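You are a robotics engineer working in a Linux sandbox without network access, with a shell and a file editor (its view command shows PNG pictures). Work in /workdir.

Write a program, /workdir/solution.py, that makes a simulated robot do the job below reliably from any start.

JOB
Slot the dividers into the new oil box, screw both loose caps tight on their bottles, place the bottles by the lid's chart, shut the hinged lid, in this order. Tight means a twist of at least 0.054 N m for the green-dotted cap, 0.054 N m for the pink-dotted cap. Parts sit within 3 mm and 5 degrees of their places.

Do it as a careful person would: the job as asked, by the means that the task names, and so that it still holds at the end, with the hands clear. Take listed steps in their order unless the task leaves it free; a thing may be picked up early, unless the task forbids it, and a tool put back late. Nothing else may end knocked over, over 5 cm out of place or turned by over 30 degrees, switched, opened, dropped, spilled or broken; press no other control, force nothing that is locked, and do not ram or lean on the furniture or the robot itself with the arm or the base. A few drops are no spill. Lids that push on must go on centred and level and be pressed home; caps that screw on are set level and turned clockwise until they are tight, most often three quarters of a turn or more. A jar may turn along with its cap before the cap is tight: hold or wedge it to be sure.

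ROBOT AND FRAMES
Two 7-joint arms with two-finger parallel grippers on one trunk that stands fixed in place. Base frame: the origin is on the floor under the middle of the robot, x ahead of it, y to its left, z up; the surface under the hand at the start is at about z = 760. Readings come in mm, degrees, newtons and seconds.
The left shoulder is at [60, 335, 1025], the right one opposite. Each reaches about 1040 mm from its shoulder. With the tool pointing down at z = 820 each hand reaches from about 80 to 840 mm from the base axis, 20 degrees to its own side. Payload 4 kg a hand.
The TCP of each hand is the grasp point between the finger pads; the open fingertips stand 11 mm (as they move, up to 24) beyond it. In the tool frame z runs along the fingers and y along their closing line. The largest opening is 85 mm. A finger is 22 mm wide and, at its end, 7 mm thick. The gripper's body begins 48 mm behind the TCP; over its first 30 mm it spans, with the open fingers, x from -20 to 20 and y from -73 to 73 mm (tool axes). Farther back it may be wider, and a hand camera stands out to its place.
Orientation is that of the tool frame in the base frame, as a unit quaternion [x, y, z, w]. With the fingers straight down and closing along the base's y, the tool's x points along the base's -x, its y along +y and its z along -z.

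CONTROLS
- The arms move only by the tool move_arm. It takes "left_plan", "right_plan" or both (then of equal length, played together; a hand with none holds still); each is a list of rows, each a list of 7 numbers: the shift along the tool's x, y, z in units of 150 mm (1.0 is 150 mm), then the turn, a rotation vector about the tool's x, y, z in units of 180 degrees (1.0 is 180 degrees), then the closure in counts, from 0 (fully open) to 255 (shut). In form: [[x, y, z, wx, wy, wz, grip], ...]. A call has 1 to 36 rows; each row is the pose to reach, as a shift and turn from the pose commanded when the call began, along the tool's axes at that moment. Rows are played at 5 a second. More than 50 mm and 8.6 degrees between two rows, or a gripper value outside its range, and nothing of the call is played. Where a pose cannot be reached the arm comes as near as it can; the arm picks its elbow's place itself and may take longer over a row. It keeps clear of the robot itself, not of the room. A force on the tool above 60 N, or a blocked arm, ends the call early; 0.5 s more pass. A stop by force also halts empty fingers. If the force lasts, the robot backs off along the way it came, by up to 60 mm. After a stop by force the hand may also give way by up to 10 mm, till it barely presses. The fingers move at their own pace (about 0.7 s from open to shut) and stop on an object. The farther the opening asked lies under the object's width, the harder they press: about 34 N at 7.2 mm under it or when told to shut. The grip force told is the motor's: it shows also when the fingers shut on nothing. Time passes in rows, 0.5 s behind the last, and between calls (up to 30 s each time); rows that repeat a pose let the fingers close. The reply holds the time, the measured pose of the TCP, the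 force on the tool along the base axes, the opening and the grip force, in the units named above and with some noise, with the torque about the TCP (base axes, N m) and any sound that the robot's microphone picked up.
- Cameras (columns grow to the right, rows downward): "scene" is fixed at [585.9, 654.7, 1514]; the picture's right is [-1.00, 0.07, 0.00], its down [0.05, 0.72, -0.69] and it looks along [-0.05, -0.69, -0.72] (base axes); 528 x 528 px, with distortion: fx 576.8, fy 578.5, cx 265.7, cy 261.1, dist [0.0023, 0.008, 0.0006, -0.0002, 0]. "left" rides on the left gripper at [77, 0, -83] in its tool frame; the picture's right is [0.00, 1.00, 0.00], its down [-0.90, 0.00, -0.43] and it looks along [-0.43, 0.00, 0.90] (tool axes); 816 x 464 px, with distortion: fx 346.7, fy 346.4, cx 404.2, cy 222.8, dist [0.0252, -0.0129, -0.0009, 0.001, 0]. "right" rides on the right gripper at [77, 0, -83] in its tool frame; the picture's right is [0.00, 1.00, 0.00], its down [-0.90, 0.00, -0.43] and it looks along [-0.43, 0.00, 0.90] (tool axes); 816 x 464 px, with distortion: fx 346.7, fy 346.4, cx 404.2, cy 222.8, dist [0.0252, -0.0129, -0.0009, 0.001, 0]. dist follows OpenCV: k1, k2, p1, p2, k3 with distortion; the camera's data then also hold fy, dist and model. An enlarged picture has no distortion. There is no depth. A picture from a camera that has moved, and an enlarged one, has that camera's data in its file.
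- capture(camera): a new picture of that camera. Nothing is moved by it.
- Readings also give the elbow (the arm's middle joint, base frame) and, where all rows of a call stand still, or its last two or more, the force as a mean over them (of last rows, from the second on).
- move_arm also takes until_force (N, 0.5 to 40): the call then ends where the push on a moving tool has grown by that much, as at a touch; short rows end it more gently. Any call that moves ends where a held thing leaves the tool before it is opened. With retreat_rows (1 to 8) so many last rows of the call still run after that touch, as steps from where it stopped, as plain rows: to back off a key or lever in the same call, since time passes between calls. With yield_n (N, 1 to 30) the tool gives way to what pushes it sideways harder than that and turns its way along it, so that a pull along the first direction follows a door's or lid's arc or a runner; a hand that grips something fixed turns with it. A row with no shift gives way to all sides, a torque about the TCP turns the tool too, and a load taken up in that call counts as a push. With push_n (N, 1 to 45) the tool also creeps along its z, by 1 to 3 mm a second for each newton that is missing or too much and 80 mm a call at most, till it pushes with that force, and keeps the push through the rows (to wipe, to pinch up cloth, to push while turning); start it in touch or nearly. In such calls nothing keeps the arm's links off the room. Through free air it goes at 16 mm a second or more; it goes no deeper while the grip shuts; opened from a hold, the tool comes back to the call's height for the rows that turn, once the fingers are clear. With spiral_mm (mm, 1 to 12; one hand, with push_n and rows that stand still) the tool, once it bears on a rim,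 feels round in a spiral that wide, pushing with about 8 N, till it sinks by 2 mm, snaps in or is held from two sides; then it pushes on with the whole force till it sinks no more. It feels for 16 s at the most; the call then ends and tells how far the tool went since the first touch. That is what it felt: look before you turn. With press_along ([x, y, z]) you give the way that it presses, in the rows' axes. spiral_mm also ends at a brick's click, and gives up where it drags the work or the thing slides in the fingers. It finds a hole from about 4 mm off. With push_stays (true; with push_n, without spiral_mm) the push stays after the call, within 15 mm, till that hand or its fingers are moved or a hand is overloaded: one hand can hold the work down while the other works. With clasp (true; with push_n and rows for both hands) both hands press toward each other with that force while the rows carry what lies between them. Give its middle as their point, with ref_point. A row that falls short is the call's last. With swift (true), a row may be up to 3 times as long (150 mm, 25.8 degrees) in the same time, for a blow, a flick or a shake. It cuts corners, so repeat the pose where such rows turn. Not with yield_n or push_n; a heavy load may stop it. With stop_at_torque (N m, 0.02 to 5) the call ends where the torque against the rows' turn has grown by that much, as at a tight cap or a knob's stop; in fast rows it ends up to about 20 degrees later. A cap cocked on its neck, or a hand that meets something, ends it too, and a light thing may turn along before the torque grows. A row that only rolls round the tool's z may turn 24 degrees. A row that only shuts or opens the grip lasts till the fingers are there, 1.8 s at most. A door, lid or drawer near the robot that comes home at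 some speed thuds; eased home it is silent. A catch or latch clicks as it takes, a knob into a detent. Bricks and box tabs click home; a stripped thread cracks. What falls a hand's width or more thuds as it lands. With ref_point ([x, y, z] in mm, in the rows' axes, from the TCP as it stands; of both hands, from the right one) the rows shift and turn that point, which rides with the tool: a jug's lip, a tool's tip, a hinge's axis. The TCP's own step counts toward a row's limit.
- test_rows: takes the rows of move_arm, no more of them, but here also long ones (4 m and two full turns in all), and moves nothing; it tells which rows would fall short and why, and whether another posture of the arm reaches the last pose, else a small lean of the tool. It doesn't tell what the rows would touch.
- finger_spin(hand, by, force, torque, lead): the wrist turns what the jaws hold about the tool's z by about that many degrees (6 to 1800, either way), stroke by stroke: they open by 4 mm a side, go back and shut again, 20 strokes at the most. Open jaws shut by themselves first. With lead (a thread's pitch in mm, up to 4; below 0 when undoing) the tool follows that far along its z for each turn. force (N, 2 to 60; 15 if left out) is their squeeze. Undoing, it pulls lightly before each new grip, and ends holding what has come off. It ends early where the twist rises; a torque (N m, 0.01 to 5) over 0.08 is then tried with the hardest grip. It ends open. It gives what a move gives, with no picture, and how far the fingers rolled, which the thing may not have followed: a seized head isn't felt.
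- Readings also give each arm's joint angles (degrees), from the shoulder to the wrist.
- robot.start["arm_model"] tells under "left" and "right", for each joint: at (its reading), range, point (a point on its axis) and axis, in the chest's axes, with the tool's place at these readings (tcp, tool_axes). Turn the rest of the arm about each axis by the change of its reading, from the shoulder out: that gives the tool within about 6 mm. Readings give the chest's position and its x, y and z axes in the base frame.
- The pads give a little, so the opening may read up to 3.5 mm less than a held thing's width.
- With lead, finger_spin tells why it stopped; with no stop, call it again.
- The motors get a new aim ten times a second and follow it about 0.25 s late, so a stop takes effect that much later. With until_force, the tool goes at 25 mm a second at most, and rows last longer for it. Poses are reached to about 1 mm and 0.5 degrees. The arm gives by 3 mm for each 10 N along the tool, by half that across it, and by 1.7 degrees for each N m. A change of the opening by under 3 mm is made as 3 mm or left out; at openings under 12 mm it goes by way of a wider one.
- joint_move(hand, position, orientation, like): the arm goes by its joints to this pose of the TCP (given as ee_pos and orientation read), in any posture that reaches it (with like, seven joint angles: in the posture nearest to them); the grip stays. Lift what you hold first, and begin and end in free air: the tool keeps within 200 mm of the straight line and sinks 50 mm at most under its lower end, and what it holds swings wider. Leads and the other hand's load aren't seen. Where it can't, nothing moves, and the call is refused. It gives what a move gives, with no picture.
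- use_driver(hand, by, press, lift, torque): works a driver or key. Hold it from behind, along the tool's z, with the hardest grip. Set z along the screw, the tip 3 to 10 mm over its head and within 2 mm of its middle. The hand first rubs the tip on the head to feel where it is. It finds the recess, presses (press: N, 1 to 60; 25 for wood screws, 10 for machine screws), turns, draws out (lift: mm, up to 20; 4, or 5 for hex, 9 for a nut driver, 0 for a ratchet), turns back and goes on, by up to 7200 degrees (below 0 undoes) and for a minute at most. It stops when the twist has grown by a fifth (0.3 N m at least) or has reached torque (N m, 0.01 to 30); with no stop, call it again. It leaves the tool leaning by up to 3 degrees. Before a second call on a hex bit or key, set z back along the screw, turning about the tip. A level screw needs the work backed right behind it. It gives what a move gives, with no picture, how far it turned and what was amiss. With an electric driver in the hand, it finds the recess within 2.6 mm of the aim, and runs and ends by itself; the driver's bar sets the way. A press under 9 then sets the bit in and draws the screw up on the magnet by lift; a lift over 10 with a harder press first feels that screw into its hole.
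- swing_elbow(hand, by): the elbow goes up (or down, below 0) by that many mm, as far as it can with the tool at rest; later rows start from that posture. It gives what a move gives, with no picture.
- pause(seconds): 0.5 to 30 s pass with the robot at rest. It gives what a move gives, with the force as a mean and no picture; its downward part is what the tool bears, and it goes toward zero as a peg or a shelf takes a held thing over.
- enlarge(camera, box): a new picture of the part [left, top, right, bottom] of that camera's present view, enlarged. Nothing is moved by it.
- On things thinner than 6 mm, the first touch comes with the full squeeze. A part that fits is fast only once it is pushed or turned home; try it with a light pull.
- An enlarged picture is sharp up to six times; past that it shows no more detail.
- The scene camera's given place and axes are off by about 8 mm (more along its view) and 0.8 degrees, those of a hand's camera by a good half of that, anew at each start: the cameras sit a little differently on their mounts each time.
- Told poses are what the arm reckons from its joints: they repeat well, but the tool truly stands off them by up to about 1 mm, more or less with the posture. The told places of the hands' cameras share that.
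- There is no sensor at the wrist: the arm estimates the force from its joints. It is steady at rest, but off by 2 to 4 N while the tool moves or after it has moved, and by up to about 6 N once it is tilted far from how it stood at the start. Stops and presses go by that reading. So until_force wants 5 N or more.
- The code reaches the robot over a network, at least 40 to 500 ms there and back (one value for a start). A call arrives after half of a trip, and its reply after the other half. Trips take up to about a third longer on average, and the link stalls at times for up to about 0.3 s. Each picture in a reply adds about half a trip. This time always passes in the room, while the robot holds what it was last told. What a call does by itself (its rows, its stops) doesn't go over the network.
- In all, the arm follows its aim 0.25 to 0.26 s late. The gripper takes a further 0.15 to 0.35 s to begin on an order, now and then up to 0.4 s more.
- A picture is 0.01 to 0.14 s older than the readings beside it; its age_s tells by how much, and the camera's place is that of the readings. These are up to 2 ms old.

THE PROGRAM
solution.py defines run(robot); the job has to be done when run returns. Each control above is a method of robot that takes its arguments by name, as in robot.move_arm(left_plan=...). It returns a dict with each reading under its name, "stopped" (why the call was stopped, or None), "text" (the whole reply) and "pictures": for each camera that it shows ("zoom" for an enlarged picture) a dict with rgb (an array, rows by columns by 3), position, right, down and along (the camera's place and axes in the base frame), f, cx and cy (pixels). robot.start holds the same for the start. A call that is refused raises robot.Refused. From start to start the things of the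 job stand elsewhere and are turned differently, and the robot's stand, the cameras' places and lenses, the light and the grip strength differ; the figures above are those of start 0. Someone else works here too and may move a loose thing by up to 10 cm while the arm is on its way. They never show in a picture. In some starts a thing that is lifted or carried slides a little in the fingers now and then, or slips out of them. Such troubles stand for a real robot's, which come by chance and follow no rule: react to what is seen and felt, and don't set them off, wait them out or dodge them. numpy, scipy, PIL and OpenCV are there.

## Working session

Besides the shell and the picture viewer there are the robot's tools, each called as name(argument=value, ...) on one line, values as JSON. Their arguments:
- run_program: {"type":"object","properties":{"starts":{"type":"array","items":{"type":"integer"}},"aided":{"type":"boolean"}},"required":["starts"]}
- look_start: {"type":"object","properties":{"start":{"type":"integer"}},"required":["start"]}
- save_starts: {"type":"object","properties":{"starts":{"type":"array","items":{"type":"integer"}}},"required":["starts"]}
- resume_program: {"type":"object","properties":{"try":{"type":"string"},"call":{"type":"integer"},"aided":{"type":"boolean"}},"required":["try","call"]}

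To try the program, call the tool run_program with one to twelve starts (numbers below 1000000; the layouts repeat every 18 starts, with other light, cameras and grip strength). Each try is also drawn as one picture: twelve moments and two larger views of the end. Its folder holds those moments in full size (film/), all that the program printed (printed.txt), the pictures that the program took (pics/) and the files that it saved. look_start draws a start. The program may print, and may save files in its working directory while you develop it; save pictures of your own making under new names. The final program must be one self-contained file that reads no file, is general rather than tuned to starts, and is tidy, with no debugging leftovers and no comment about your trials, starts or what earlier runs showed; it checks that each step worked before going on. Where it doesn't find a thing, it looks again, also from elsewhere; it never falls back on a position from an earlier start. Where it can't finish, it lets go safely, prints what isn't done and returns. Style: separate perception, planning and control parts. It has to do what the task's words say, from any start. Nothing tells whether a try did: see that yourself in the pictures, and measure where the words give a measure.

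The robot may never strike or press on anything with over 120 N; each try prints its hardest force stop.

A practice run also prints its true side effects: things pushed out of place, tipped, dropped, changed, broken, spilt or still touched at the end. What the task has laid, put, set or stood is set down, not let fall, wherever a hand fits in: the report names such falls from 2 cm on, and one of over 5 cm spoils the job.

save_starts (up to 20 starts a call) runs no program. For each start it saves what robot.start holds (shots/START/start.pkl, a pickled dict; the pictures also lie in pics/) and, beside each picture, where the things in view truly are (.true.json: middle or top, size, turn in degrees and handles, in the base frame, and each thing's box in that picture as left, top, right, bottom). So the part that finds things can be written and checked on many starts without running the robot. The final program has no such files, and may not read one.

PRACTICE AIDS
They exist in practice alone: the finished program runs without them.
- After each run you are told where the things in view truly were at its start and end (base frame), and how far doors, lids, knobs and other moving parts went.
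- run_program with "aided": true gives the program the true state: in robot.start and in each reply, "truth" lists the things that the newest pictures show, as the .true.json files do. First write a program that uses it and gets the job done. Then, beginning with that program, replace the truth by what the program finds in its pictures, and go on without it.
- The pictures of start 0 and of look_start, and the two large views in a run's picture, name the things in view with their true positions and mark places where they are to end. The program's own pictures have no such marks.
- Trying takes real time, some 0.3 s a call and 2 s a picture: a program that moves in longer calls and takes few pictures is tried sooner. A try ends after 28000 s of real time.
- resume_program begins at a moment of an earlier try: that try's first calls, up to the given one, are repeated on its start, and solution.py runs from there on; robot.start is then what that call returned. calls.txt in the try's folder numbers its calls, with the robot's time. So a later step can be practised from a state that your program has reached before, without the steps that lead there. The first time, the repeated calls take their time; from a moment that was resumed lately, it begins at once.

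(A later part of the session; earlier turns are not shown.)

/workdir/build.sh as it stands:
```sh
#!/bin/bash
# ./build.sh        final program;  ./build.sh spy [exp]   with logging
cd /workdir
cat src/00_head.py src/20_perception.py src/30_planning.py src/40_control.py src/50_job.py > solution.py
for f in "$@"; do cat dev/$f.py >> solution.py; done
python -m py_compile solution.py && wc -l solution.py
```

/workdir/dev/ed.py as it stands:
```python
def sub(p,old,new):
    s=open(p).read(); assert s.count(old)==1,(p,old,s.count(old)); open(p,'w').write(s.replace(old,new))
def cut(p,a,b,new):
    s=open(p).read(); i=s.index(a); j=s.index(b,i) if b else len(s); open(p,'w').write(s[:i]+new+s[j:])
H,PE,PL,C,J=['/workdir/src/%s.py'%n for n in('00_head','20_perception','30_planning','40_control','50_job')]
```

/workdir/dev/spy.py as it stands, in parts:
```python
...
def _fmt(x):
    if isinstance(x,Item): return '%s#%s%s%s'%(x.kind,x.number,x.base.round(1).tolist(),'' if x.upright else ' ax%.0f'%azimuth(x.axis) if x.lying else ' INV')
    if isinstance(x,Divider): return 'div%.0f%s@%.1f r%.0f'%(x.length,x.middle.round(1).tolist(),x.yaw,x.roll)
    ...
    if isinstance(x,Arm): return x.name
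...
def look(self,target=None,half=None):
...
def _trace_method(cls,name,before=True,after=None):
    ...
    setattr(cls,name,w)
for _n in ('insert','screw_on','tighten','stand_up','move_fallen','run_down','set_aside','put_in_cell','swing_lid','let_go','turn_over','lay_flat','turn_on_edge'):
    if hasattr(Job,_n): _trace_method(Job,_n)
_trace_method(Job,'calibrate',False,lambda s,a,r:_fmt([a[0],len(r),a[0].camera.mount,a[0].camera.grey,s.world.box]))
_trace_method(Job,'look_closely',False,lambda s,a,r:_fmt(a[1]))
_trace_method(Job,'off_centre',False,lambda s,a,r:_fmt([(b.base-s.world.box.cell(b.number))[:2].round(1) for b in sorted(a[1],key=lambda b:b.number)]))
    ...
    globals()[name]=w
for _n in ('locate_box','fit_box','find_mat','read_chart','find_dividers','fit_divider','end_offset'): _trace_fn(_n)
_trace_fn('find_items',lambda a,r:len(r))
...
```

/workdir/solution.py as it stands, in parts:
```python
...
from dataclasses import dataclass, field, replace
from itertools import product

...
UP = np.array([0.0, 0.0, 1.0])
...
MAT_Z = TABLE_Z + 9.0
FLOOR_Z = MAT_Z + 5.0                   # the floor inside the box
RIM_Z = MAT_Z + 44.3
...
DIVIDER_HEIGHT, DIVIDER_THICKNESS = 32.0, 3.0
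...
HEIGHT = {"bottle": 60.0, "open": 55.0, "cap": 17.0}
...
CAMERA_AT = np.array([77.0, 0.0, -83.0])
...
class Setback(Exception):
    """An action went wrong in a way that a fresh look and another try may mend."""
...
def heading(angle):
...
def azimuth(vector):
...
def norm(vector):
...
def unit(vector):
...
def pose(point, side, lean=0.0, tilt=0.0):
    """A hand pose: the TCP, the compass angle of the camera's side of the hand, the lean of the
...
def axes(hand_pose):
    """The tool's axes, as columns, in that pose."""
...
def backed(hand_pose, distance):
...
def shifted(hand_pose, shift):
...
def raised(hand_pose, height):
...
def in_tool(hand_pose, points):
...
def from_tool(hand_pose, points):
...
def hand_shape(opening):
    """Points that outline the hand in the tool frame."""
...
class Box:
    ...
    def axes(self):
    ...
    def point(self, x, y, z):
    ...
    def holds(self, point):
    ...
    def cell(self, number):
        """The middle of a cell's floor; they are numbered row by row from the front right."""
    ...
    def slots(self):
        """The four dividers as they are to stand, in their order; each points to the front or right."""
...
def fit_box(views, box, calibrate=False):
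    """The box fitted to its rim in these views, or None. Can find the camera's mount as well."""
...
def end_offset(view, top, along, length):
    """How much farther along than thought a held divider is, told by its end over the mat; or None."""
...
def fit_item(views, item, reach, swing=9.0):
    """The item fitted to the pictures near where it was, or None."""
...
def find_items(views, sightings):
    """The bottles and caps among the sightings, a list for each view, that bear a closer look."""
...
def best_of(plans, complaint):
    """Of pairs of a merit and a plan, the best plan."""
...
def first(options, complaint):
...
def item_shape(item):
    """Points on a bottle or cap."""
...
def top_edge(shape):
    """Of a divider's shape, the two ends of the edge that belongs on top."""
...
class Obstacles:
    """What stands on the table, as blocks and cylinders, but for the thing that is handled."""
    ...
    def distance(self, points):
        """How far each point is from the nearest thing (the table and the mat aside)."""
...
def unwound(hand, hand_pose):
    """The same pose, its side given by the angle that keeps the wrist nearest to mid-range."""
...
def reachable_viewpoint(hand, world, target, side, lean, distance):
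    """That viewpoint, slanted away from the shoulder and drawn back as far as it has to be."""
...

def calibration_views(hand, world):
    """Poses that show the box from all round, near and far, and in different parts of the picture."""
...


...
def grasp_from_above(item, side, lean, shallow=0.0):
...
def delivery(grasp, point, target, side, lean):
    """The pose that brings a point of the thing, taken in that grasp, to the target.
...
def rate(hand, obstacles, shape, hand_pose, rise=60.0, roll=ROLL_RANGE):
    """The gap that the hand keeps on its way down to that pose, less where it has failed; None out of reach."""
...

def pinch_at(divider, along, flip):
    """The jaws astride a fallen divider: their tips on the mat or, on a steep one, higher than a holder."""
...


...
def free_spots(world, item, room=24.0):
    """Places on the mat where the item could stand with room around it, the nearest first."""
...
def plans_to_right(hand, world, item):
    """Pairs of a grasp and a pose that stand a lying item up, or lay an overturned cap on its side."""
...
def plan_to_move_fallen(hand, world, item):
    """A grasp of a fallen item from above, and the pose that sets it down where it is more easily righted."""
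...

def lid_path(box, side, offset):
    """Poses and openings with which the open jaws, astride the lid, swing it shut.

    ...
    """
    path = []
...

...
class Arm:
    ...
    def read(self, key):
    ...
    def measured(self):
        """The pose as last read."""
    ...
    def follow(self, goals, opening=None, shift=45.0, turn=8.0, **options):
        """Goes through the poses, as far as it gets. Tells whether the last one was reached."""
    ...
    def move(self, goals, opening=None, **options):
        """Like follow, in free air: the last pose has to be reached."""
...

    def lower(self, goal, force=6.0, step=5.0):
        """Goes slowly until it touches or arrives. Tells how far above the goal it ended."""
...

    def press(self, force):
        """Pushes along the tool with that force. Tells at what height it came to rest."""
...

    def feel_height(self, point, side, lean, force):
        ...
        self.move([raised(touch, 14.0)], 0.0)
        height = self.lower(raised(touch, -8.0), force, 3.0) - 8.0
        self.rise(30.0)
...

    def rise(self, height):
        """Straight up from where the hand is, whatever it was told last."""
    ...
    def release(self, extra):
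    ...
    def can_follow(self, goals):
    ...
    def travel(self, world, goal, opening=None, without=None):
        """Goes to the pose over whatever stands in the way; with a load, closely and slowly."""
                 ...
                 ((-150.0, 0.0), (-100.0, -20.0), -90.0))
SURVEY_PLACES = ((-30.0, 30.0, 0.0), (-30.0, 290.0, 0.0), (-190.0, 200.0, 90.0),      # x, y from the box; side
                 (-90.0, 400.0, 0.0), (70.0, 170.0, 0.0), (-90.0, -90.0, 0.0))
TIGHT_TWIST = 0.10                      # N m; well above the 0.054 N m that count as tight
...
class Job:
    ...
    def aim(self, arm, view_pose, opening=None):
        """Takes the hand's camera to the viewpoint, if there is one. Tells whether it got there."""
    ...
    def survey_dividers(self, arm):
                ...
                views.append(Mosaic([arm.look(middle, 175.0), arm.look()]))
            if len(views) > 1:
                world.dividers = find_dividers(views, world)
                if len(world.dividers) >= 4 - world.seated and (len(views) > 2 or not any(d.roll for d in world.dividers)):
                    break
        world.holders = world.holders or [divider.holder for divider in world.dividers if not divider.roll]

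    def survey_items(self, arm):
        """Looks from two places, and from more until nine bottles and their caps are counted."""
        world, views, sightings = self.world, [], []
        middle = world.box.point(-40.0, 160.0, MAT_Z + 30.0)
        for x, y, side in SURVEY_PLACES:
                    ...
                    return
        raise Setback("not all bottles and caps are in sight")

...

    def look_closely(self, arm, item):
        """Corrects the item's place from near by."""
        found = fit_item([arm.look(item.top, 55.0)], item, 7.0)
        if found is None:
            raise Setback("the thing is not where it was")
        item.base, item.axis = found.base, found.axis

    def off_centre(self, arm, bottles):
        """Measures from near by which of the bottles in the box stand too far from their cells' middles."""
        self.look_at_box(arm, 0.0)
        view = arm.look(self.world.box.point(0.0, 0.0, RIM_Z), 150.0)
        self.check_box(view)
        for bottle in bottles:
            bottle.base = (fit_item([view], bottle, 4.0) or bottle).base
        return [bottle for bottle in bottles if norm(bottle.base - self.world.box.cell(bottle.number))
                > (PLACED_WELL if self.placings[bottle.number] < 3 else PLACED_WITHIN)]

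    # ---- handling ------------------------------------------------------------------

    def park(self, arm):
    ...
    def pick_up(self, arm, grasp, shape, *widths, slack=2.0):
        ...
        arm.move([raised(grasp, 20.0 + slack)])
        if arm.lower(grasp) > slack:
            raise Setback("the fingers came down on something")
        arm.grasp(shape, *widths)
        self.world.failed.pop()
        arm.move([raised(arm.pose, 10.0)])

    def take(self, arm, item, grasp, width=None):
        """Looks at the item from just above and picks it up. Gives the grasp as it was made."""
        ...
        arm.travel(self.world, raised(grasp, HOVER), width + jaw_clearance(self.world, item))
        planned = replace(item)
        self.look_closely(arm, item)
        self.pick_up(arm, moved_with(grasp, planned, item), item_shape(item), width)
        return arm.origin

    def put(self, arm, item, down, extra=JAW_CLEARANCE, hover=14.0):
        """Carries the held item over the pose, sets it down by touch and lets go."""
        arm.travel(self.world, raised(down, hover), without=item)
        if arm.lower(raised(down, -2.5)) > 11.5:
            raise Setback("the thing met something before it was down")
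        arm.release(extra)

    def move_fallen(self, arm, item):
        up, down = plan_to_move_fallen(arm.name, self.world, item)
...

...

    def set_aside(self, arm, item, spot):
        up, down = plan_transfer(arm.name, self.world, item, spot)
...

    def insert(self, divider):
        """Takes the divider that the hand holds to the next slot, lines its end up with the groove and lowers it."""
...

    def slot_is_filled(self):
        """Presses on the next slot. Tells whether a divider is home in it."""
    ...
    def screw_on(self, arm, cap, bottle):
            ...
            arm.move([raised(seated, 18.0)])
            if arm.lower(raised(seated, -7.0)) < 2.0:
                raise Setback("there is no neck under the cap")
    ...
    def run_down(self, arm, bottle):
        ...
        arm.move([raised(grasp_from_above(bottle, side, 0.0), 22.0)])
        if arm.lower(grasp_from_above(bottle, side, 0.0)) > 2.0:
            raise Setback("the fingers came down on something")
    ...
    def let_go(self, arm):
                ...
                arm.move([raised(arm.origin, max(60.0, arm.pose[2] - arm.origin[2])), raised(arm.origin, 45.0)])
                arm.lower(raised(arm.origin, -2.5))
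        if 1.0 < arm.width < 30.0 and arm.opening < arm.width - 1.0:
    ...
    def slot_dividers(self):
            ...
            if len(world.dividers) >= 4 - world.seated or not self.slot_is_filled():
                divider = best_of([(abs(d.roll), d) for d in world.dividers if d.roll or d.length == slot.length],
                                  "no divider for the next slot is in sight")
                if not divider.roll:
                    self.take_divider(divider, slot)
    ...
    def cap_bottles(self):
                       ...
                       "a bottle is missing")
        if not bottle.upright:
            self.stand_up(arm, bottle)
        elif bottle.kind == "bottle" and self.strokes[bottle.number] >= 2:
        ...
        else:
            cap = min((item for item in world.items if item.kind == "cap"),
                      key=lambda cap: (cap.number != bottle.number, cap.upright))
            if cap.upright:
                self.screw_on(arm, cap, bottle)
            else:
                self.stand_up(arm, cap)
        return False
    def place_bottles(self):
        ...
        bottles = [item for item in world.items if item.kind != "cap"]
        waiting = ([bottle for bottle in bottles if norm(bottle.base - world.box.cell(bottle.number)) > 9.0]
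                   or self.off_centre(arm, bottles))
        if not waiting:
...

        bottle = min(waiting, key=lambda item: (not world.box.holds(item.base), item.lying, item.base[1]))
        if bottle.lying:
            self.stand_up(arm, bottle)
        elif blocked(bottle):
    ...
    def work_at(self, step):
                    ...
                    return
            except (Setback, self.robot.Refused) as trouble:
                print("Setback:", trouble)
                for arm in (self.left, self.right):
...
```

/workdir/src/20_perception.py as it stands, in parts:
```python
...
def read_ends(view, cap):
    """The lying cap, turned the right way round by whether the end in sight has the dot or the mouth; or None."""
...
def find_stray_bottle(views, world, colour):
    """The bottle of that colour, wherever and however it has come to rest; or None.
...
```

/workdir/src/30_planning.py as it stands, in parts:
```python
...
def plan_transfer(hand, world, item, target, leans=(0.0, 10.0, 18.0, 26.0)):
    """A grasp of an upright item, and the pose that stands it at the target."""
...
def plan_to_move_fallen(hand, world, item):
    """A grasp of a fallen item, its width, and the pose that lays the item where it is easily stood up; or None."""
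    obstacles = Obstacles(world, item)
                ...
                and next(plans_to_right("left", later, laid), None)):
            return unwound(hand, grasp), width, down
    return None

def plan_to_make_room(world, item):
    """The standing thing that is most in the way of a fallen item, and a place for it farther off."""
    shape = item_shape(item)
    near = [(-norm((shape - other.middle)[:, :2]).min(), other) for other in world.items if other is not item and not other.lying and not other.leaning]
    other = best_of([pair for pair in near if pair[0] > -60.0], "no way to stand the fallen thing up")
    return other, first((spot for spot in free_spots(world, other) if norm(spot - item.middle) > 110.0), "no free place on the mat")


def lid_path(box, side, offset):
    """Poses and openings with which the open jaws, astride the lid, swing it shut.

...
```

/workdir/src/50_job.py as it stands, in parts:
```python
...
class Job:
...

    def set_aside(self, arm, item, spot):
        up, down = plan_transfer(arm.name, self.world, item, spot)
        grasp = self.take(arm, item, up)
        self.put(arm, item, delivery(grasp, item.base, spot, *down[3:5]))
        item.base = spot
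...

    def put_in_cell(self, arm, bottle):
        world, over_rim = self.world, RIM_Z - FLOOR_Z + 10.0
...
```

```bash
cd /workdir && sed -n 400,720p src/20_perception.py
```

```text
        self.weights = np.where(world.mat.margin(points) > 3.0, wood, np.minimum(wood, 0.0)).astype(np.float32)
        for block in world.box.blocks(world.lid) + world.holders:
            self.account_for(*block)

    def pixels(self, points):
        rays = points - self.eye
        return (self.eye[:2] + rays[..., :2] * (MAT_Z - self.eye[2]) / rays[..., 2:] - self.low)[..., ::-1].astype(np.float32)

    def account_for(self, middle, frame, half):
        corners = middle + lattice(-half - 1.5, half + 1.5, 200.0) @ frame.T
        cv2.fillConvexPoly(self.weights, cv2.convexHull(self.pixels(corners).round().astype(np.int32)), 0.0)

    def at(self, points):
        return cv2.remap(self.weights, self.pixels(points), None, cv2.INTER_LINEAR)

    def cover(self, middles, frames, halves):
        """For each of many plates, the weights summed over its silhouette, in square mm."""
        face = lattice((-0.97, 0.0, -0.9), (0.97, 0.0, 0.9), 0.13)
        sight = np.einsum("ni,nij->nj", middles - self.eye, frames) / (middles - self.eye)[:, 2:]
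        areas = 4.0 * halves.prod(axis=1) * np.abs(sight / halves).sum(axis=1)
        return areas * self.at(middles[:, None] + np.einsum("nij,nkj->nki", frames, face * halves[:, None])).mean(axis=1)


def fit_plate(maps, near):
    """The divider, in whatever attitude, that best covers the wood left over near that point; or None."""
    def plates(numbers):
        x, y, z, yaw, length, roll, pitch = numbers
        return (np.c_[x, y, z], Rotation.from_euler("ZYX", np.c_[yaw, pitch, roll], degrees=True).as_matrix(),
                np.c_[length, np.full((len(x), 2), [DIVIDER_THICKNESS, DIVIDER_HEIGHT])] / 2)

    def cost(numbers):
        middles, frames, halves = plates(numbers)
        sunk = MAT_Z - middles[:, 2] + np.sum(np.abs(frames[:, 2]) * halves, axis=1)
        return 200.0 * np.maximum(sunk, 0.0) - 20.0 * np.minimum(sunk, 0.0) - np.mean([m.cover(middles, frames, halves) for m in maps], axis=0)

    bounds = [*(near[:2, None] + [-50.0, 50.0]), (MAT_Z, MAT_Z + 30.0), (0.0, 180.0), (SHORT, LONG), (-100.0, 100.0), (-12.0, 12.0)]
    best = differential_evolution(cost, bounds, maxiter=120, polish=False, updating="deferred", vectorized=True, seed=0)
    return Divider(best.x[:3], *best.x[3:]) if best.fun < -300.0 else None


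def refit(views, rough):
    """A roughly known divider, fitted as standing or as lying flat, whichever it nearly does; or None."""
    if 15.0 < abs(rough.roll) < 55.0:
        return None
    roll, height = (0.0, DIVIDER_HEIGHT) if abs(rough.roll) < 45.0 else (90.0, DIVIDER_THICKNESS)
    exact = fit_divider(views, [Divider(np.r_[rough.middle[:2], MAT_Z + height / 2], rough.yaw, size, roll) for size in (LONG, SHORT)], 9.0)
    return with_notches_read(views, exact) if roll and exact else exact


def upright_strips(views, world, sheet):
    """Where wood seems to rise straight up from the mat, as rough dividers."""
    wood = np.array([woodiness(view.colours(sheet.at(MAT_Z + height))) for view in views for height in (8.0, 26.0)])
    wood = (np.nan_to_num(wood, nan=1.0).min(axis=0) > 0.7) & np.isfinite(wood).any(axis=0) & (world.mat.margin(sheet.at(MAT_Z)) > 3.0)
    return [Divider(middle, yaw, length)
            for middle, length, width, yaw in sheet.patches(cv2.morphologyEx(wood.astype(np.uint8), cv2.MORPH_CLOSE, sheet.ring(0.0, 3.0)))
            if SHORT - 15.0 < length < LONG + 15.0 and width < 21.0]


def find_dividers(views, world):
    """The dividers outside the box: first those that stand, then fallen ones in the wood that is left over."""
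    sheet, dividers = Sheet(world.box.centre - 380.0, world.box.centre + 380.0, 1.0), []
    for rough in upright_strips(views, world, sheet) + [Divider(middle, azimuth(frame[:, 0]), LONG) for middle, frame, _ in world.holders]:
        if all(norm(divider.middle[:2] - rough.middle[:2]) > 15.0 for divider in dividers):
            dividers += filter(None, [refit(views, rough)])
    points, maps = sheet.at(MAT_Z + 8.0), [WoodMap(view, world) for view in views]
    while len(dividers) < 4 - world.seated:
        for wood_map, divider in product(maps, dividers):
            wood_map.account_for(*divider.block)
        left_over = cv2.GaussianBlur(np.maximum(np.mean([wood_map.at(points) for wood_map in maps], axis=0), 0.0), (0, 0), 9.0)
        rough = fit_plate(maps, points.reshape(-1, 3)[left_over.argmax()])
        if rough is None:
            break
        dividers.append(refit(views, rough) or rough)
    return dividers


def wood_at(view, divider):
    """Whether the picture shows wood all along where the divider is thought to be."""
    line = divider.middle + np.linspace(-0.9, 0.9, 20)[:, None] * divider.half[0] * divider.axes[:, 0]
    return bool(np.nanmean(woodiness(view.colours(line))) > 0.75)


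def end_offset(view, top, along, length):
    """How much farther along than thought a held divider is, told by its end over the mat; or None."""
    end = top + length / 2 * along
    corner = end - (DIVIDER_HEIGHT - 3.0 if (view.position - end) @ along > 0 else 3.0) * UP
    across = np.cross(UP, along)
    _, fall, normals = trace(view, straight_edge(corner - 0.6 * across, corner + 0.6 * across, along, 0.3), woodiness, 6.0)
    if np.median(fall) < 0.4:
        return None
    return float(np.median(normals @ (view.position - corner) / (normals @ along)))


# ---- bottles and caps ------------------------------------------------------------------

def can_stand(world, point):
    """Whether there is ground at that point, with room for a thing, in the part of the table that matters."""
    box = world.box
    if np.all(np.abs(box.local(point)[:2]) < BOX_HALF + 7.0):
        return any(norm(point - box.cell(number)) < 8.0 and point[2] == FLOOR_Z for number in range(9))
    margin = world.mat.margin(point)
    return point[2] == (MAT_Z if margin > -6.0 else TABLE_Z) and margin > -190.0 and not box.behind(point)


def survey_sheet(box, step):
    return Sheet(box.centre + [-260.0, -180.0], box.centre + [200.0, 470.0], step)


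def peaks(scores, least, span):
    """Where the scores have a peak higher than that, the highest first."""
    smooth = cv2.GaussianBlur(np.maximum(scores, 0.0), (0, 0), 1.5) * (scores > least)
    return sorted(zip(*np.nonzero((smooth > 0.0) & (smooth == maximum_filter(smooth, span)))), key=lambda index: -scores[index])


def item_scores(colours, sheet, kind):
    """For each point of a rectified picture, how well it passes for the top of such an item.

    A cap shows a white ring round a dot, an open bottle a white disc in dark glass, and a
    lying cap or bottle a white patch with nothing white around it.
    """
    if kind == "lying":
        return sheet.least(paleness(colours), 0.0, 6.5) - np.fmax(mean_over(paleness(colours), sheet.ring(16.0, 18.0)), 0.8)
    if kind == "open":
        return sheet.least(paleness(colours), 0.0, 5.5) + np.minimum(sheet.least(-paleness(colours), 9.0, 10.0), -0.6)
    white, grey = (sheet.least(image, 8.6, 9.6) - mean_over(image, sheet.ring(0.0, 7.0))
                   for image in (whiteness(colours), greyness(colours)))
    return np.nan_to_num(np.minimum(np.maximum(white, grey), sheet.least(whiteness(colours), 8.6, 9.6) - 0.5))


def sightings_of_items(view, world):
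    """Where one view seems to show an item: its score, its kind and the point of the ground under it."""
    sheet, found = survey_sheet(world.box, 1.0), []
    for kind, height, least in (*((*pair, 0.12) for pair in HEIGHT.items()), ("lying", 20.0, 0.4)):
        points = sheet.at(MAT_Z - 3.0 + height)
        scores = item_scores(view.colours(points), sheet, kind)
        for index, ground in product(peaks(scores, least, 15), (TABLE_Z, MAT_Z, FLOOR_Z)[:2 + (kind == "bottle")]):
            ray = points[index] - view.position
            point = np.r_[view.position[:2] + ray[:2] * (ground + height - view.position[2]) / ray[2], ground]
            if can_stand(world, point) and not any(kind == "bottle" and norm(point - place) < 5.0 for place in world.doubted):
                found.append((scores[index], kind, point))
    return found


def top_outline(item, _):
    """The edge of the dropper in an open bottle, of the dot on a cap, or of an overturned cap's mouth."""
    radius = DROPPER_RADIUS if item.kind == "open" else DOT_RADIUS if item.upright else MOUTH_RADIUS
    return round_edge(item.middle + HEIGHT[item.kind] / 2 * UP, *np.eye(3)[:2], radius, np.arange(32) * np.pi / 16)


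def lying_outline(item, eye):
    """The edges of the white side of a lying item's cap."""
    ends = item.top - HEIGHT["cap"] * item.axis, item.top
    side = unit(np.cross(item.axis, eye - item.top))
    arcs = [round_edge(end, np.cross(side, item.axis), side, CAP_RADIUS, np.linspace(-0.8, 0.8, 8)) for end in ends]
    edges = [replace(arc, outward=np.tile(s * item.axis, (8, 1))) for arc, s in zip(arcs, (-1.0, 1.0))]
    edges += [straight_edge(ends[0] + s * CAP_RADIUS * side + 1.5 * item.axis, ends[1] + s * CAP_RADIUS * side - 1.5 * item.axis,
                            s * side, 1.5) for s in (-1.0, 1.0)]
    return sum(edges[1:], edges[0])


def lying_item(kind, cap_middle, yaw):
    return Item(kind, cap_middle - (HEIGHT[kind] - HEIGHT["cap"] / 2) * heading(yaw), heading(yaw))


def fit_item(views, item, reach, swing=9.0):
    """The item fitted to the pictures near where it was, or None."""
    features = [paleness] if item.lying or item.kind == "open" else DOT_FEATURES
    for step in (1.0, 0.25):
        shapes = [item]
        if item.lying:
            middle = item.top - HEIGHT["cap"] / 2 * item.axis
            shapes = [lying_item(item.kind, middle, azimuth(item.axis) + turn) for turn in np.arange(-swing, swing + 0.1, 6.0 * step)]
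        shape, shift, contrast = best_match(views, shapes, lying_outline if item.lying else top_outline, features, reach, step)
        item, reach, swing = replace(item, base=shape.base + shift, axis=shape.axis), 1.0, 4.5
    return item if contrast > 0.15 else None


def disc_colour(view, middle, axis):
    first, second = np.linalg.svd(axis[None])[2][1:]
    rings = [round_edge(middle, first, second, radius, np.arange(8) * np.pi / 4).points for radius in (2.5, 5.0)]
    return np.median(view.colours(np.vstack(rings)), axis=0)


def label_colour(views, bottle):
    """The colour of the label, from the view that shows the most of it."""
    for view in sorted(views, key=lambda view: abs(unit(view.position - bottle.base) @ bottle.axis)):
        side = unit(np.cross(bottle.axis, view.position - bottle.base))
        arc = round_edge(bottle.base, np.cross(side, bottle.axis), side, BODY_RADIUS, np.linspace(-0.8, 0.8, 7)).points
        colour = np.median(view.colours(np.vstack([arc + h * bottle.axis for h in range(12, 27, 3)])), axis=0)
        if np.isfinite(colour).all():
            return colour
    return None


def read_standing(views, kind, base):
    """The upright item, or overturned cap, on which the views agree; or None."""
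    views = [view for view in views if np.isfinite(disc_colour(view, base + HEIGHT[kind] * UP, UP)).all()]
    fits = [(view, fit_item([view], Item(kind, base, UP), 4.0)) for view in views]
    fits = [(view, fit.base, disc_colour(view, fit.top, UP)) for view, fit in fits if fit is not None]
    fits = [fit for fit in fits if norm(tint(fit[2]) - tint(np.median([other[2] for other in fits], axis=0))) < 0.2]
    if len(fits) < 2 or (kind == "bottle" and 2 * len(fits) <= len(views)):
        return None
    views, bases, colours = zip(*fits)
    item = Item(kind, np.mean(bases, axis=0), UP, np.median(colours, axis=0))
    if kind == "open":
        return replace(item, colour=label_colour(views, item))
    return Item(kind, item.top, -UP) if kind == "cap" and saturation(item.colour) < 0.2 else item


def glass_around(views, point, distances):
    """For every five degrees round the point, how clearly a strip of glass shows at one of these distances."""
    spots = np.array([[point + out * heading(turn) + aside * heading(turn + 90.0) for aside in (-18.0, -6.0, -2.0, 2.0, 6.0, 18.0)]
                      for turn in np.arange(0.0, 360.0, 5.0) for out in distances])
    glass = np.nan_to_num([amber(view.colours(spots)) for view in views]).reshape(len(views), 72, len(distances), -1)
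    return (glass[..., 1:-1].mean(axis=3) - glass[..., [0, -1]].mean(axis=3)).max(axis=2).mean(axis=0)


def read_lying(views, point):
    """The lying item whose cap is over that point of the ground, or None. A loose cap may point either way."""
    shoulder, foot = (glass_around(views, point + 22.0 * UP, np.arange(*span, 1.5)) for span in ((12.0, 19.0), (45.0, 56.0)))
    glass = gaussian_filter1d(np.minimum(shoulder, foot), 1.0, mode="wrap")
    if glass.max() > 0.42:
        bottle = fit_item(views, lying_item("bottle", point + BODY_RADIUS * UP, 5.0 * glass.argmax() + 180.0), 4.0, 24.0)
        return bottle and replace(bottle, colour=label_colour(views, bottle))
    return fit_item(views, lying_item("cap", point + CAP_RADIUS * UP, 0.0), 4.0, 90.0)


def read_ends(view, cap):
    """The lying cap, turned the right way round by whether the end in sight has the dot or the mouth; or None."""
    cap = fit_item([view], cap, 7.0, 24.0)
    if cap is None:
        return None
    near = cap.axis * np.sign((view.position - cap.middle) @ cap.axis)
    dotted = saturation(disc_colour(view, cap.middle + HEIGHT["cap"] / 2 * near, near)) > 0.25
    return lying_item("cap", cap.middle, azimuth(near if dotted else -near))


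def bottle_pattern():
    """Points on and beside a bottle, as height, radius and angle from the side that is seen, and for
    each how much it counts that it is white, and that it has the bottle's own colour."""
    arc, sides = np.linspace(-1.2, 1.2, 5), (-np.pi / 2, np.pi / 2)
    groups = [((45.0, 51.5, 58.0), [CAP_RADIUS], arc, 1.0, 0.0), ((46.0, 51.5, 57.0), [CAP_RADIUS + 2.5], sides, -0.5, 0.0),
              ((40.0, 63.0), [CAP_RADIUS], arc[1:4], -0.5, 0.0), ([60.0], [5.5], np.arange(6.0), 0.0, 0.3),
              ((8.0, 14.0, 22.0, 28.0), [BODY_RADIUS], arc, 0.0, 1.0), ((8.0, 18.0, 28.0), [BODY_RADIUS + 2.5], sides, 0.0, -0.5),
              ((2.0, 34.0), [BODY_RADIUS], arc[1:4], 0.0, -0.5)]
    return np.array([[*point, *np.divide(group[3:], np.prod([len(part) for part in group[:3]]))]
                     for group in groups for point in product(*group[:3])]).T


def fit_leaning(views, eye, seen, colour):
    """The bottle of that colour, in whatever attitude, whose cap lies near the line from the eye to
    the point seen; and how well it fits."""
    height, radius, angle, as_white, as_coloured = bottle_pattern()

    def bottles(numbers):
        x, y, z, yaw, tilt = numbers
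        along = Rotation.from_euler("ZY", np.c_[yaw, tilt], degrees=True).apply(UP)
        return eye + np.outer((z - eye[2]) / (seen - eye)[2], seen - eye) + np.c_[x, y, 0.0 * z], along

    def cost(numbers):
        tops, along = bottles(numbers)
        bases, scores = tops - HEIGHT["bottle"] * along, []
        for view in views:
            side = unit(np.cross(along, view.position - bases))
            frames = np.stack([along, np.cross(side, along), side], axis=1)
            colours = view.colours(bases[:, None] + np.c_[height, radius * np.cos(angle), radius * np.sin(angle)] @ frames)
            scores.append(np.nan_to_num(ramp(paleness(colours), 0.8, 1.4)) @ as_white + likeness(colours, colour) @ as_coloured)
        return np.maximum(TABLE_Z - bases[:, 2], 0.0) - np.mean(scores, axis=0)

    bounds = [(-14.0, 14.0), (-14.0, 14.0), (TABLE_Z + 8.0, RIM_Z + 64.0), (-180.0, 180.0), (0.0, 130.0)]
    best = differential_evolution(cost, bounds, maxiter=70, popsize=24, polish=False, updating="deferred", vectorized=True, seed=0)
    (top,), (along,) = bottles(best.x[:, None])
    along = along if along[2] < 0.98 else UP
    return -best.fun, Item("bottle", top - HEIGHT["bottle"] * along, along, colour)


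def find_stray_bottle(views, world, colour):
    """The bottle of that colour, wherever and however it has come to rest; or None.

    The search starts from white patches near that colour that are no known item's.
    """
    sheet, fits = survey_sheet(world.box, 1.5), []
    points = sheet.at(RIM_Z)
    for view in views:
        colours, rays = view.colours(points), unit(points - view.position)
        near = maximum_filter(mean_over(likeness(colours, colour), sheet.ring(0.0, 6.0)), 55)
        scores = np.nan_to_num(sheet.least(paleness(colours), 0.0, 5.0) * near)
        for item in world.items:
            scores[norm(np.cross(rays, item.top - 6.0 * item.axis - view.position)) < 13.0] = 0.0
        fits += [fit_leaning(views, view.position, points[index], colour) for index in peaks(scores, 0.3, 15)[:3]]
    score, bottle = max(fits, key=lambda fit: fit[0], default=(0.0, None))
    return bottle if score > 0.95 else None


def find_items(views, sightings):
    """The bottles and caps among the sightings, a list for each view, that bear a closer look."""
    items, tried = [], []
    for _, kind, point in sorted(sum(sightings, []), key=lambda sighting: (sighting[1] == "lying", -sighting[0])):
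        if (any(norm((item.top - point)[:2]) < 19.0 for item in items)
                or any(k == kind and norm(p - point) < 4.0 for k, p in tried)):
            continue
        tried.append((kind, point))
        if kind == "lying":
            showing = {view: p for view, seen in zip(views, sightings) for _, k, p in seen if k == kind and norm(p - point) < 9.0}
            item = read_lying(list(showing), np.mean(list(showing.values()), axis=0)) if len(showing) > 1 else None
        else:
            item = read_standing(views, kind, point)
        items += [item] * (item is not None)
    return items


def name_items(items, chart):
    """Gives each item whose colour shows the number of its dot on the chart."""
    def match(things, numbers):
        things = [thing for thing in things if thing.colour is not None]
        costs = np.array([[norm(tint(thing.colour) - tint(chart[number])) for number in numbers] for thing in things])
        for k, choice in zip(*linear_sum_assignment(costs.reshape(len(things), len(numbers)))):
            things[k].number = numbers[choice]

    match([item for item in items if item.kind != "cap"], range(len(chart)))
    match([item for item in items if item.kind == "cap"], [item.number for item in items if item.kind == "open"])
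```

```bash
cd /workdir/dev && cp -r ../src ../tmp/src_bak_0245 && cat > /tmp/e1.py <<'EOF'
from ed import *
sub(H,"from itertools import product","from itertools import islice, product")
# ---- control
cut(C,"    def lower(self, goal","    def press(self",'''    def lower(self, goal, expected, force=6.0, step=5.0):
        """Goes slowly until it touches or arrives. Tells how far above the goal it ended.

        The force reading can jump by itself, so a touch higher up than expected is tried once more.
        """
        self.follow([goal], shift=step, until_force=force)
        if self.read("ee_pos")[2] - goal[2] > expected:
            self.rise(3.0)
            self.follow([goal], shift=step, until_force=force)
        return self.read("ee_pos")[2] - goal[2]

''')
sub(C,"self.lower(raised(touch, -8.0), force, 3.0) - 8.0","self.lower(raised(touch, -8.0), 10.5, force, 3.0) - 8.0")
# ---- planning
sub(PL,'''def calibration_views(hand, world):''','''def end_views(hand, world, cap):
    """Poses from which the hand's camera has a clear sight of one end of a lying cap."""
    obstacles = Obstacles(world, cap)
    for lean, turn, end in product((-20.0, -5.0), (0.0, 25.0, -25.0), (0.0, 180.0)):
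        view = reachable_viewpoint(hand, world, cap.middle, azimuth(cap.axis) + end + turn, lean, 200.0)
        if view is not None:
            sight = unit(from_tool(view, CAMERA_AT) - cap.middle)
            if abs(sight @ cap.axis) > 0.45 and obstacles.distance(cap.middle + np.outer(np.arange(15.0, 200.0, 5.0), sight)).min() > 8.0:
                yield view


def calibration_views(hand, world):''')
sub(PL,'''def pinch_at(divider, along, flip):''','''def holding_level(load, top, yaw):
    """The pose in which the right hand holds a divider level, the middle of its top edge at that point."""
    ends = top_edge(load)
    edge = ends[1] - ends[0]
    attitude = pose(top, yaw, np.degrees(np.arctan(edge[2] / edge[0])))
    return unwound("right", shifted(attitude, -axes(attitude) @ (ends.mean(axis=0) * [1, 0, 1])))


def plan_to_square_up(world, divider, load):
    """The pose that stands the divider, as the right hand holds it, on a bare part of the mat."""
    obstacles, shape, plans = Obstacles(world, divider), np.vstack([hand_shape(DIVIDER_THICKNESS), load]), []
    for x, y, turn in ((-10.0, -100.0, 180.0), (-10.0, -120.0, 180.0), (-100.0, 0.0, -90.0), (-100.0, -70.0, -90.0)):
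        down = holding_level(load, world.box.point(x, y, MAT_Z + DIVIDER_HEIGHT), world.box.yaw + turn)
        gap = rate("right", obstacles, shape, down, roll=166.0)
        if gap is not None and gap > 3.0:
            plans.append((gap, down))
    return best_of(plans, "no free place for the divider")


def next_divider(world, slot):
    """The divider to take next: one that leans or lies on the box, else one that fits, standing rather than flat."""
    return best_of([((abs(d.roll) not in (0.0, 90.0) or world.box.holds(d.middle), d.length == slot.length, not d.roll), d)
                    for d in world.dividers if d.roll or d.length == slot.length], "no divider for the next slot is in sight")


def pinch_at(divider, along, flip):''')
cut(PL,"def plan_to_make_room","def lid_path",'''def plan_to_make_room(world, item):
    """The standing thing that is most in the way of a fallen item, and a place for its base farther off."""
    gaps = [(norm((item_shape(item) - other.middle)[:, :2]).min(), other) for other in world.items
            if other is not item and (other.upright or other.overturned)]
    other = best_of([(-gap, other) for gap, other in gaps if gap < 60.0], "no way to stand the fallen thing up")
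    spot = first((spot for spot in free_spots(world, other) if norm(spot - item.middle) > 110.0), "no free place on the mat")
    return other, spot + other.overturned * HEIGHT[other.kind] * UP


''')
# ---- perception
sub(PE,'''def name_items(items, chart):''','''def all_counted(items):
    """Whether there are nine bottles, each with its number, and a cap for each open one."""
    kinds, numbers = Counter(item.kind for item in items), [item.number for item in items if item.kind != "cap"]
    return len(numbers) == 9 and None not in numbers and kinds["cap"] == kinds["open"]


def name_items(items, chart):''')
# ---- job
sub(J,'''SURVEY_PLACES = ((-30.0, 30.0, 0.0), (-30.0, 290.0, 0.0), (-190.0, 200.0, 90.0),      # x, y from the box; side
                 (-90.0, 400.0, 0.0), (70.0, 170.0, 0.0), (-90.0, -90.0, 0.0))''','''SURVEY_PLACES = ((-30.0, 30.0, 0.0), (-30.0, 290.0, 0.0), (-190.0, 200.0, 90.0),      # x, y from the box; side
                 (-90.0, -90.0, 0.0), (-90.0, 400.0, 0.0), (70.0, 170.0, 0.0))''')
cut(J,"            if len(views) > 1:\n                world.items = find_items","        raise Setback(\"not all bottles",'''            if len(views) > 1:
                world.items = find_items(views, sightings)
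                name_items(world.items, self.chart)
            if len(views) > 3:
                for number in set(range(9)) - {item.number for item in world.items if item.kind != "cap"}:
                    stray = find_stray_bottle(views, world, self.chart[number])
                    world.items += [replace(stray, number=number)] if stray else []
            if len(views) > 1 and all_counted(world.items):
                return
''')
cut(J,"    def look_closely(","    def off_centre",'''    def look_closely(self, arm, item):
        """Corrects the item's place from near by."""
        found = fit_item([arm.look(item.top, 55.0)], item, 7.0)
        if found is None:
            self.world.doubted.append(item.base)
            raise Setback("the thing is not where it was")
        item.base, item.axis = found.base, found.axis

    def tell_ends(self, arm, cap):
        """Looks at a lying cap end on, to tell its top from its mouth. Tells whether it could."""
        for view_pose in islice(end_views(arm.name, self.world, cap), 3):
            found = self.aim(arm, view_pose, 85.0) and read_ends(arm.look(cap.middle, 55.0), cap)
            if found:
                cap.base, cap.axis = found.base, found.axis
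                return True
        return False

''')
sub(J,'''        if arm.lower(grasp) > slack:
            raise Setback("the fingers came down on something")
        arm.grasp(shape, *widths)
        self.world.failed.pop()
''','''        if arm.lower(grasp, slack) > slack:
            raise Setback("the fingers came down on something")
        arm.grasp(shape, *widths)
        self.world.failed.pop()
        self.world.doubted.clear()
''')
sub(J,'''        planned = replace(item)
        self.look_closely(arm, item)
''','''        planned = replace(item)
        if not item.leaning:
            self.look_closely(arm, item)
''')
sub(J,"if arm.lower(raised(down, -2.5)) > 11.5:","if arm.lower(raised(down, -2.5), 11.5) > 11.5:")
cut(J,"    def move_fallen(","    def set_aside(",'''    def move_fallen(self, arm, item, up, width, down):
        self.park(self.other(arm))
        spot = from_tool(down, in_tool(up, item.middle))
        grasp = self.take(arm, item, up, width)
        self.put(arm, item, delivery(grasp, item.middle, spot, *down[3:5]))
        item.base, item.axis = spot - HEIGHT[item.kind] / 2 * axes(down) @ axes(up).T @ item.axis, axes(down) @ axes(up).T @ item.axis
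        arm.rise(40.0)
        self.park(arm)

    def turn_up(self, arm, item, up, down):
        spot = from_tool(down, in_tool(up, item.base))
        grasp = self.take(arm, item, up)
        self.put(arm, item, delivery(grasp, item.base, spot, *down[3:5]))
        item.base, item.axis = spot, axes(down) @ axes(up).T @ item.axis
        arm.move([raised(backed(arm.pose, 25.0), 25.0)])
        self.park(arm)

    def stand_up(self, item):
        """Turns a fallen item toward upright; else moves it, or what is in its way, so that this can be done."""
        world, left = self.world, self.left
        if not (item.kind == "cap" and item.lying) or self.tell_ends(left, item):
            for up, down in islice(plans_to_right(left.name, world, item), 12):
                if left.can_follow([raised(up, 90.0), up, raised(up, 30.0), raised(down, 30.0), down]):
                    return self.turn_up(left, item, up, down)
        for arm in () if item.overturned else (left, self.right):
            plan = plan_to_move_fallen(arm.name, world, item)
            if plan is not None:
                return self.move_fallen(arm, item, *plan)
        return self.set_aside(left, *plan_to_make_room(world, item))

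''')
sub(J,'''        arm.lower(raised(down, -2.5))
        arm.release(9.0)''','''        arm.lower(raised(down, -2.5), 20.0)
        arm.release(9.0)''')
cut(J,"    def insert(","    def slot_is_filled",'''    def square_up(self, divider):
        """Presses the lower edge of the held divider onto the mat, which sets it level in the fingers."""
        arm = self.right
        down = plan_to_square_up(self.world, divider, arm.load)
        arm.travel(self.world, raised(down, 25.0), without=divider)
        arm.lower(raised(down, -6.0), 20.0)
        arm.load = arm.load + (down[2] - arm.press(12.0)) * UP @ axes(down)
        arm.rise(30.0)

    def insert(self, divider):
        """Takes the divider that the hand holds to the next slot, lines its end up with the groove and lowers it."""
        world, arm, depth = self.world, self.right, RIM_Z - FLOOR_Z

        def seated(along, above):
            slot = world.box.slots()[world.seated]
            return holding_level(arm.load, slot.top + along * heading(slot.yaw) + above * UP, slot.yaw)

        for nudge in (0.0, 0.0, -0.9, 0.9, -1.8, 1.8):
            arm.travel(world, seated(25.0, depth + 22.0), without=divider)
            world.box = fit_box([arm.look()], world.box) or world.box
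            now = arm.measured()
            top, along = from_tool(now, top_edge(arm.load).mean(axis=0) * [1, 0, 1]), heading(now[3])
            offset = end_offset(arm.look(top + divider.length / 2 * along - 20.0 * UP, 35.0), top, along, divider.length)
            arm.load = arm.load + (offset or 0.0) * along @ axes(now)
            arm.travel(world, seated(nudge, depth + 22.0), without=divider)
            arm.move([seated(nudge, depth + 9.0)])
            if arm.lower(seated(nudge, depth - 10.0), 16.0, 5.0, 2.5) < 2.0 and arm.lower(seated(nudge, -1.5), 10.5, 8.0) < 10.5:
                break
            arm.rise(seated(nudge, depth + 22.0)[2] - arm.pose[2])
            self.square_up(divider)
        else:
            raise Setback("the divider does not find its grooves")
        arm.release(9.0)
        arm.rise(28.0)
        world.dividers.remove(divider)

''')
sub(J,"if arm.lower(raised(seated, -7.0)) < 2.0:","if arm.lower(raised(seated, -7.0), 15.0) < 2.0:")
sub(J,"if arm.lower(grasp_from_above(bottle, side, 0.0)) > 2.0:","if arm.lower(grasp_from_above(bottle, side, 0.0), 2.0) > 2.0:")
sub(J,"arm.lower(raised(arm.origin, -2.5))","arm.lower(raised(arm.origin, -2.5), 8.0)")
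sub(J,'''                divider = best_of([(abs(d.roll), d) for d in world.dividers if d.roll or d.length == slot.length],
                                  "no divider for the next slot is in sight")
''','''                divider = next_divider(world, slot)
''')
sub(J,'''        if not bottle.upright:
            self.stand_up(arm, bottle)''','''        if not bottle.upright:
            self.stand_up(bottle)''')
sub(J,'''            cap = min((item for item in world.items if item.kind == "cap"),
                      key=lambda cap: (cap.number != bottle.number, cap.upright))
''','''            cap = best_of([((item.number == bottle.number, not item.upright), item) for item in world.items if item.kind == "cap"],
                          "a cap is missing")
''')
sub(J,"self.stand_up(arm, cap)","self.stand_up(cap)")
sub(J,'''        waiting = ([bottle for bottle in bottles if norm(bottle.base - world.box.cell(bottle.number)) > 9.0]
''','''        waiting = ([bottle for bottle in bottles if not bottle.upright or norm(bottle.base - world.box.cell(bottle.number)) > 9.0]
''')
sub(J,'''        bottle = min(waiting, key=lambda item: (not world.box.holds(item.base), item.lying, item.base[1]))
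        if bottle.lying:
            self.stand_up(arm, bottle)''','''        bottle = min(waiting, key=lambda item: (not (item.leaning or world.box.holds(item.middle)), item.lying, item.base[1]))
        if not bottle.upright:
            self.stand_up(bottle)''')
sub(J,'''            except (Setback, self.robot.Refused) as trouble:
                print("Setback:", trouble)''','''            except Exception as trouble:    # whatever it was, the hands let go and the step starts afresh
                print("Setback:", trouble)''')
EOF
PYTHONPATH=. python /tmp/e1.py && python - <<'EOF'
from ed import *
S='/workdir/dev/spy.py'
sub(S,"('insert','screw_on',","('insert','square_up','turn_up','screw_on',")
sub(S,"_trace_method(Job,'look_closely'","_trace_method(Job,'tell_ends',False,lambda s,a,r:_fmt([r,a[1]]))\n_trace_method(Job,'look_closely'")
sub(S,"'fit_divider','end_offset')","'fit_divider','end_offset','find_stray_bottle')")
sub(S,"if x.lying else ' INV')","if x.lying else ' INV' if x.overturned else ' ax%.0f tilt%.0f'%(azimuth(x.axis),x.tilt))")
sub(S,"JOB=[]\n","""def _tb(name):
    f=getattr(Job,name)
    def w(self):
        try: return f(self)
        except (Setback,self.robot.Refused): raise
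        except Exception: traceback.print_exc(file=sys.stdout); raise
    setattr(Job,name,w)
for _n in ('get_ready','slot_dividers','cap_bottles','place_bottles','shut_lid'): _tb(_n)
JOB=[]
""")
EOF
cd /workdir; cp dev/exp.py dev/exp_collect.py; cp dev/exp_drop.py dev/exp.py; ./build.sh spy exp; python -m pyflakes solution.py 2>/dev/null | head; grep -n "ground_at\|\.lower(" src/*; cat dev/t_plan.py
```

```text
2464 solution.py
src/40_control.py:132:        height = self.lower(raised(touch, -8.0), 10.5, force, 3.0) - 8.0
src/50_job.py:177:        if arm.lower(grasp, slack) > slack:
src/50_job.py:197:        if arm.lower(raised(down, -2.5), 11.5) > 11.5:
src/50_job.py:273:        arm.lower(raised(down, -2.5), 20.0)
src/50_job.py:302:        arm.lower(raised(down, -6.0), 20.0)
src/50_job.py:323:            if arm.lower(seated(nudge, depth - 10.0), 16.0, 5.0, 2.5) < 2.0 and arm.lower(seated(nudge, -1.5), 10.5, 8.0) < 10.5:
src/50_job.py:355:            if arm.lower(raised(seated, -7.0), 15.0) < 2.0:
src/50_job.py:376:        if arm.lower(grasp_from_above(bottle, side, 0.0), 2.0) > 2.0:
src/50_job.py:443:                arm.lower(raised(arm.origin, -2.5), 8.0)
from P import *
import json,collections
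def layout(k):
    T=[]
    for f in glob.glob(f'/workdir/shots/{k}/pics/*.true.json'):
        d=json.load(open(f)); T+=d if isinstance(d,list) else d.get('things',[])
    T={t['name']+(str(round(t['centre'][0])) if 'divider' in t['name'] else ''):t for t in T}
    b=np.array(T['hinged lid']['pivot'][:2])-[66.5,0]; w=World(Box(b,0.),Mat(b+[-16.2,0],np.array([128.2,276.]),0.),seated=4)
    w.holders=[Divider(np.r_[b+[x,-195],785.],90.,LONG).holder for x in (70,20,-30,-80)]
    for n,t in T.items():
        if 'bottle' in n or 'dotted' in n:
            kind='cap' if 'dotted' in n else 'bottle'; c=np.array(t['centre'],float)
            if t['tilt']<10: w.items.append(Item(kind,np.r_[c[:2],MAT_Z if w.mat.margin(c)>0 else TABLE_Z],UP))
            else: w.items.append(laid_at(Item(kind,c,UP),np.r_[c[:2],TABLE_Z],t['yaw']+90))
    return w
def solve(w,item):
    story=[]
    for _ in range(6):
        if next(plans_to_right('left',w,item),None): return story+['up']
        if not item.overturned:
            for h in ('left','right'):
                if plan_to_move_fallen(h,w,item): return story+['move'+h[0]]
        try:
            o,spot=plan_to_make_room(w,item); spot=spot+HEIGHT['cap']*UP*o.overturned; plan_transfer('left',w,o,spot); o.base=spot; story.append('room')
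        except Setback as e: return story+['FAIL '+str(e)[:12]]
    return story+['FAIL']
if __name__=='__main__':
  rng=np.random.default_rng(int(sys.argv[2])); C=collections.Counter(); mode=sys.argv[1]; ts=[]
  for trial in range(int(sys.argv[3])):
    k=trial%18; w=layout(k); kind='bottle' if mode=='bottle' else 'cap'
    it=[i for i in w.items if i.kind==kind]; item=it[rng.integers(len(it))]
    if kind=='cap': w.items=[i for i in w.items if i is item or i.kind!='cap' or rng.random()<.5]
    for _ in range(200):
        p=item.base+rng.random()*((w.box.point(-60,60,0) if kind=='bottle' else w.box.point(-50,150,0))-item.base)+rng.normal(0,30,3); m=w.mat.margin(p); p[2]=MAT_Z if m>0 else TABLE_Z
        new=laid_at(item,p,rng.uniform(0,360)) if mode!='inv' else replace(item,base=p+17*UP,axis=-UP)
        sh=item_shape(new); mm=w.mat.margin(sh)
        if Obstacles(w,item).distance(sh).min()>0.5 and (mm.max()<0 or w.mat.margin(np.array([new.base,new.top])).min()>0) and not any(w.box.holds(q) for q in sh): break
    item.base,item.axis=new.base,new.axis
    t0=time.time(); st=solve(w,item); ts.append(time.time()-t0); C[' '.join(st)]+=1
    if 'FAIL' in st[-1]: print(k,st,w.box.local(item.middle).round(),round(azimuth(item.axis)),'%.0fs'%ts[-1])
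  print(mode,dict(C),'t mean %.1f max %.1f'%(np.mean(ts),max(ts)))
```

```bash
cd /workdir/dev && cat > /tmp/e2.py <<'EOF'
from ed import *
cut(J,"    def move_fallen(","    def stand_up(",'''    def relocate(self, arm, item, up, down, width=None):
        """Takes the item in the one pose and sets it down in the other."""
        spot, axis = from_tool(down, in_tool(up, item.middle)), axes(down) @ axes(up).T @ item.axis
        grasp = self.take(arm, item, up, width)
        self.put(arm, item, delivery(grasp, item.middle, spot, *down[3:5]))
        item.base, item.axis = spot - HEIGHT[item.kind] / 2 * axis, axis
        arm.move([raised(backed(arm.pose, 25.0), 25.0)])
        self.park(arm)

''')
sub(J,"return self.turn_up(left, item, up, down)","return self.relocate(left, item, up, down)")
sub(J,"                return self.move_fallen(arm, item, *plan)","                self.park(self.other(arm))\n                return self.relocate(arm, item, *plan)")
cut(J,"    def set_aside(","    def put_in_cell(",'''    def set_aside(self, arm, item, spot):
        self.relocate(arm, item, *plan_transfer(arm.name, self.world, item, spot))

''')
sub(J,"depth - 10.0), 16.0, 5.0","depth - 10.0), 12.0, 5.0")
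sub(PL,"return unwound(hand, grasp), width, down","return unwound(hand, grasp), down, width")
sub(PL,'"""A grasp of a fallen item, its width, and the pose that lays the item where it is easily stood up; or None."""','"""A grasp of a fallen item, the pose that lays it where it is easily stood up, and its width; or None."""')
S='/workdir/dev/spy.py'
sub(S,"'turn_up',","'relocate',")
sub('/workdir/dev/t_plan.py',"spot=spot+HEIGHT['cap']*UP*o.overturned; ","")
EOF
PYTHONPATH=. python /tmp/e2.py; cd ..; ./build.sh spy exp; cd dev; cat P.py; timeout 500 python t_plan.py inv 1 36
```

```text
2453 solution.py
import sys; sys.path.insert(0,'/workdir/dev')
from data import *
import time,warnings
for f in ('00_head','20_perception','30_planning'): exec(compile(open(f'/workdir/src/{f}.py').read(),f,'exec'))
np.set_printoptions(precision=2,suppress=True,linewidth=200)
def V(cam,x): return View(cam[x['hand']],x['pic'],x['pose'],x['width'])
def tbox(x):
    t=[t for t in x['truth'] if t['name']=='hinged lid']
    return Box(np.array(t[0]['pivot'][:2])-[66.5,0],0.) if t else None
def W(x):
    c=Camera(); c.mount,c.grey=x['mount'].copy(),x['grey'].copy(); return View(c,x['pic'],x['pose'],x['width'])
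def world_of(x): return World(Box(*x['box']),Mat(**x['mat']))
def mosaics(s,i,n=2): return [Mosaic([W(s[i+3*k+1]),W(s[i+3*k+2]),W(s[i+3*k])]) for k in range(n)]
4 ['room', 'room', 'room', 'room', 'FAIL no way to st'] [-14. 158. 778.] -180 40s
6 ['room', 'room', 'FAIL no way to st'] [-67. 147. 778.] -180 24s
17 ['room', 'FAIL no way to st'] [-54.  76. 778.] -180 14s
inv {'up': 29, 'room room room room FAIL no way to st': 1, 'room room FAIL no way to st': 1, 'room room room up': 2, 'room FAIL no way to st': 1, 'room room up': 2} t mean 5.1 max 39.6
```

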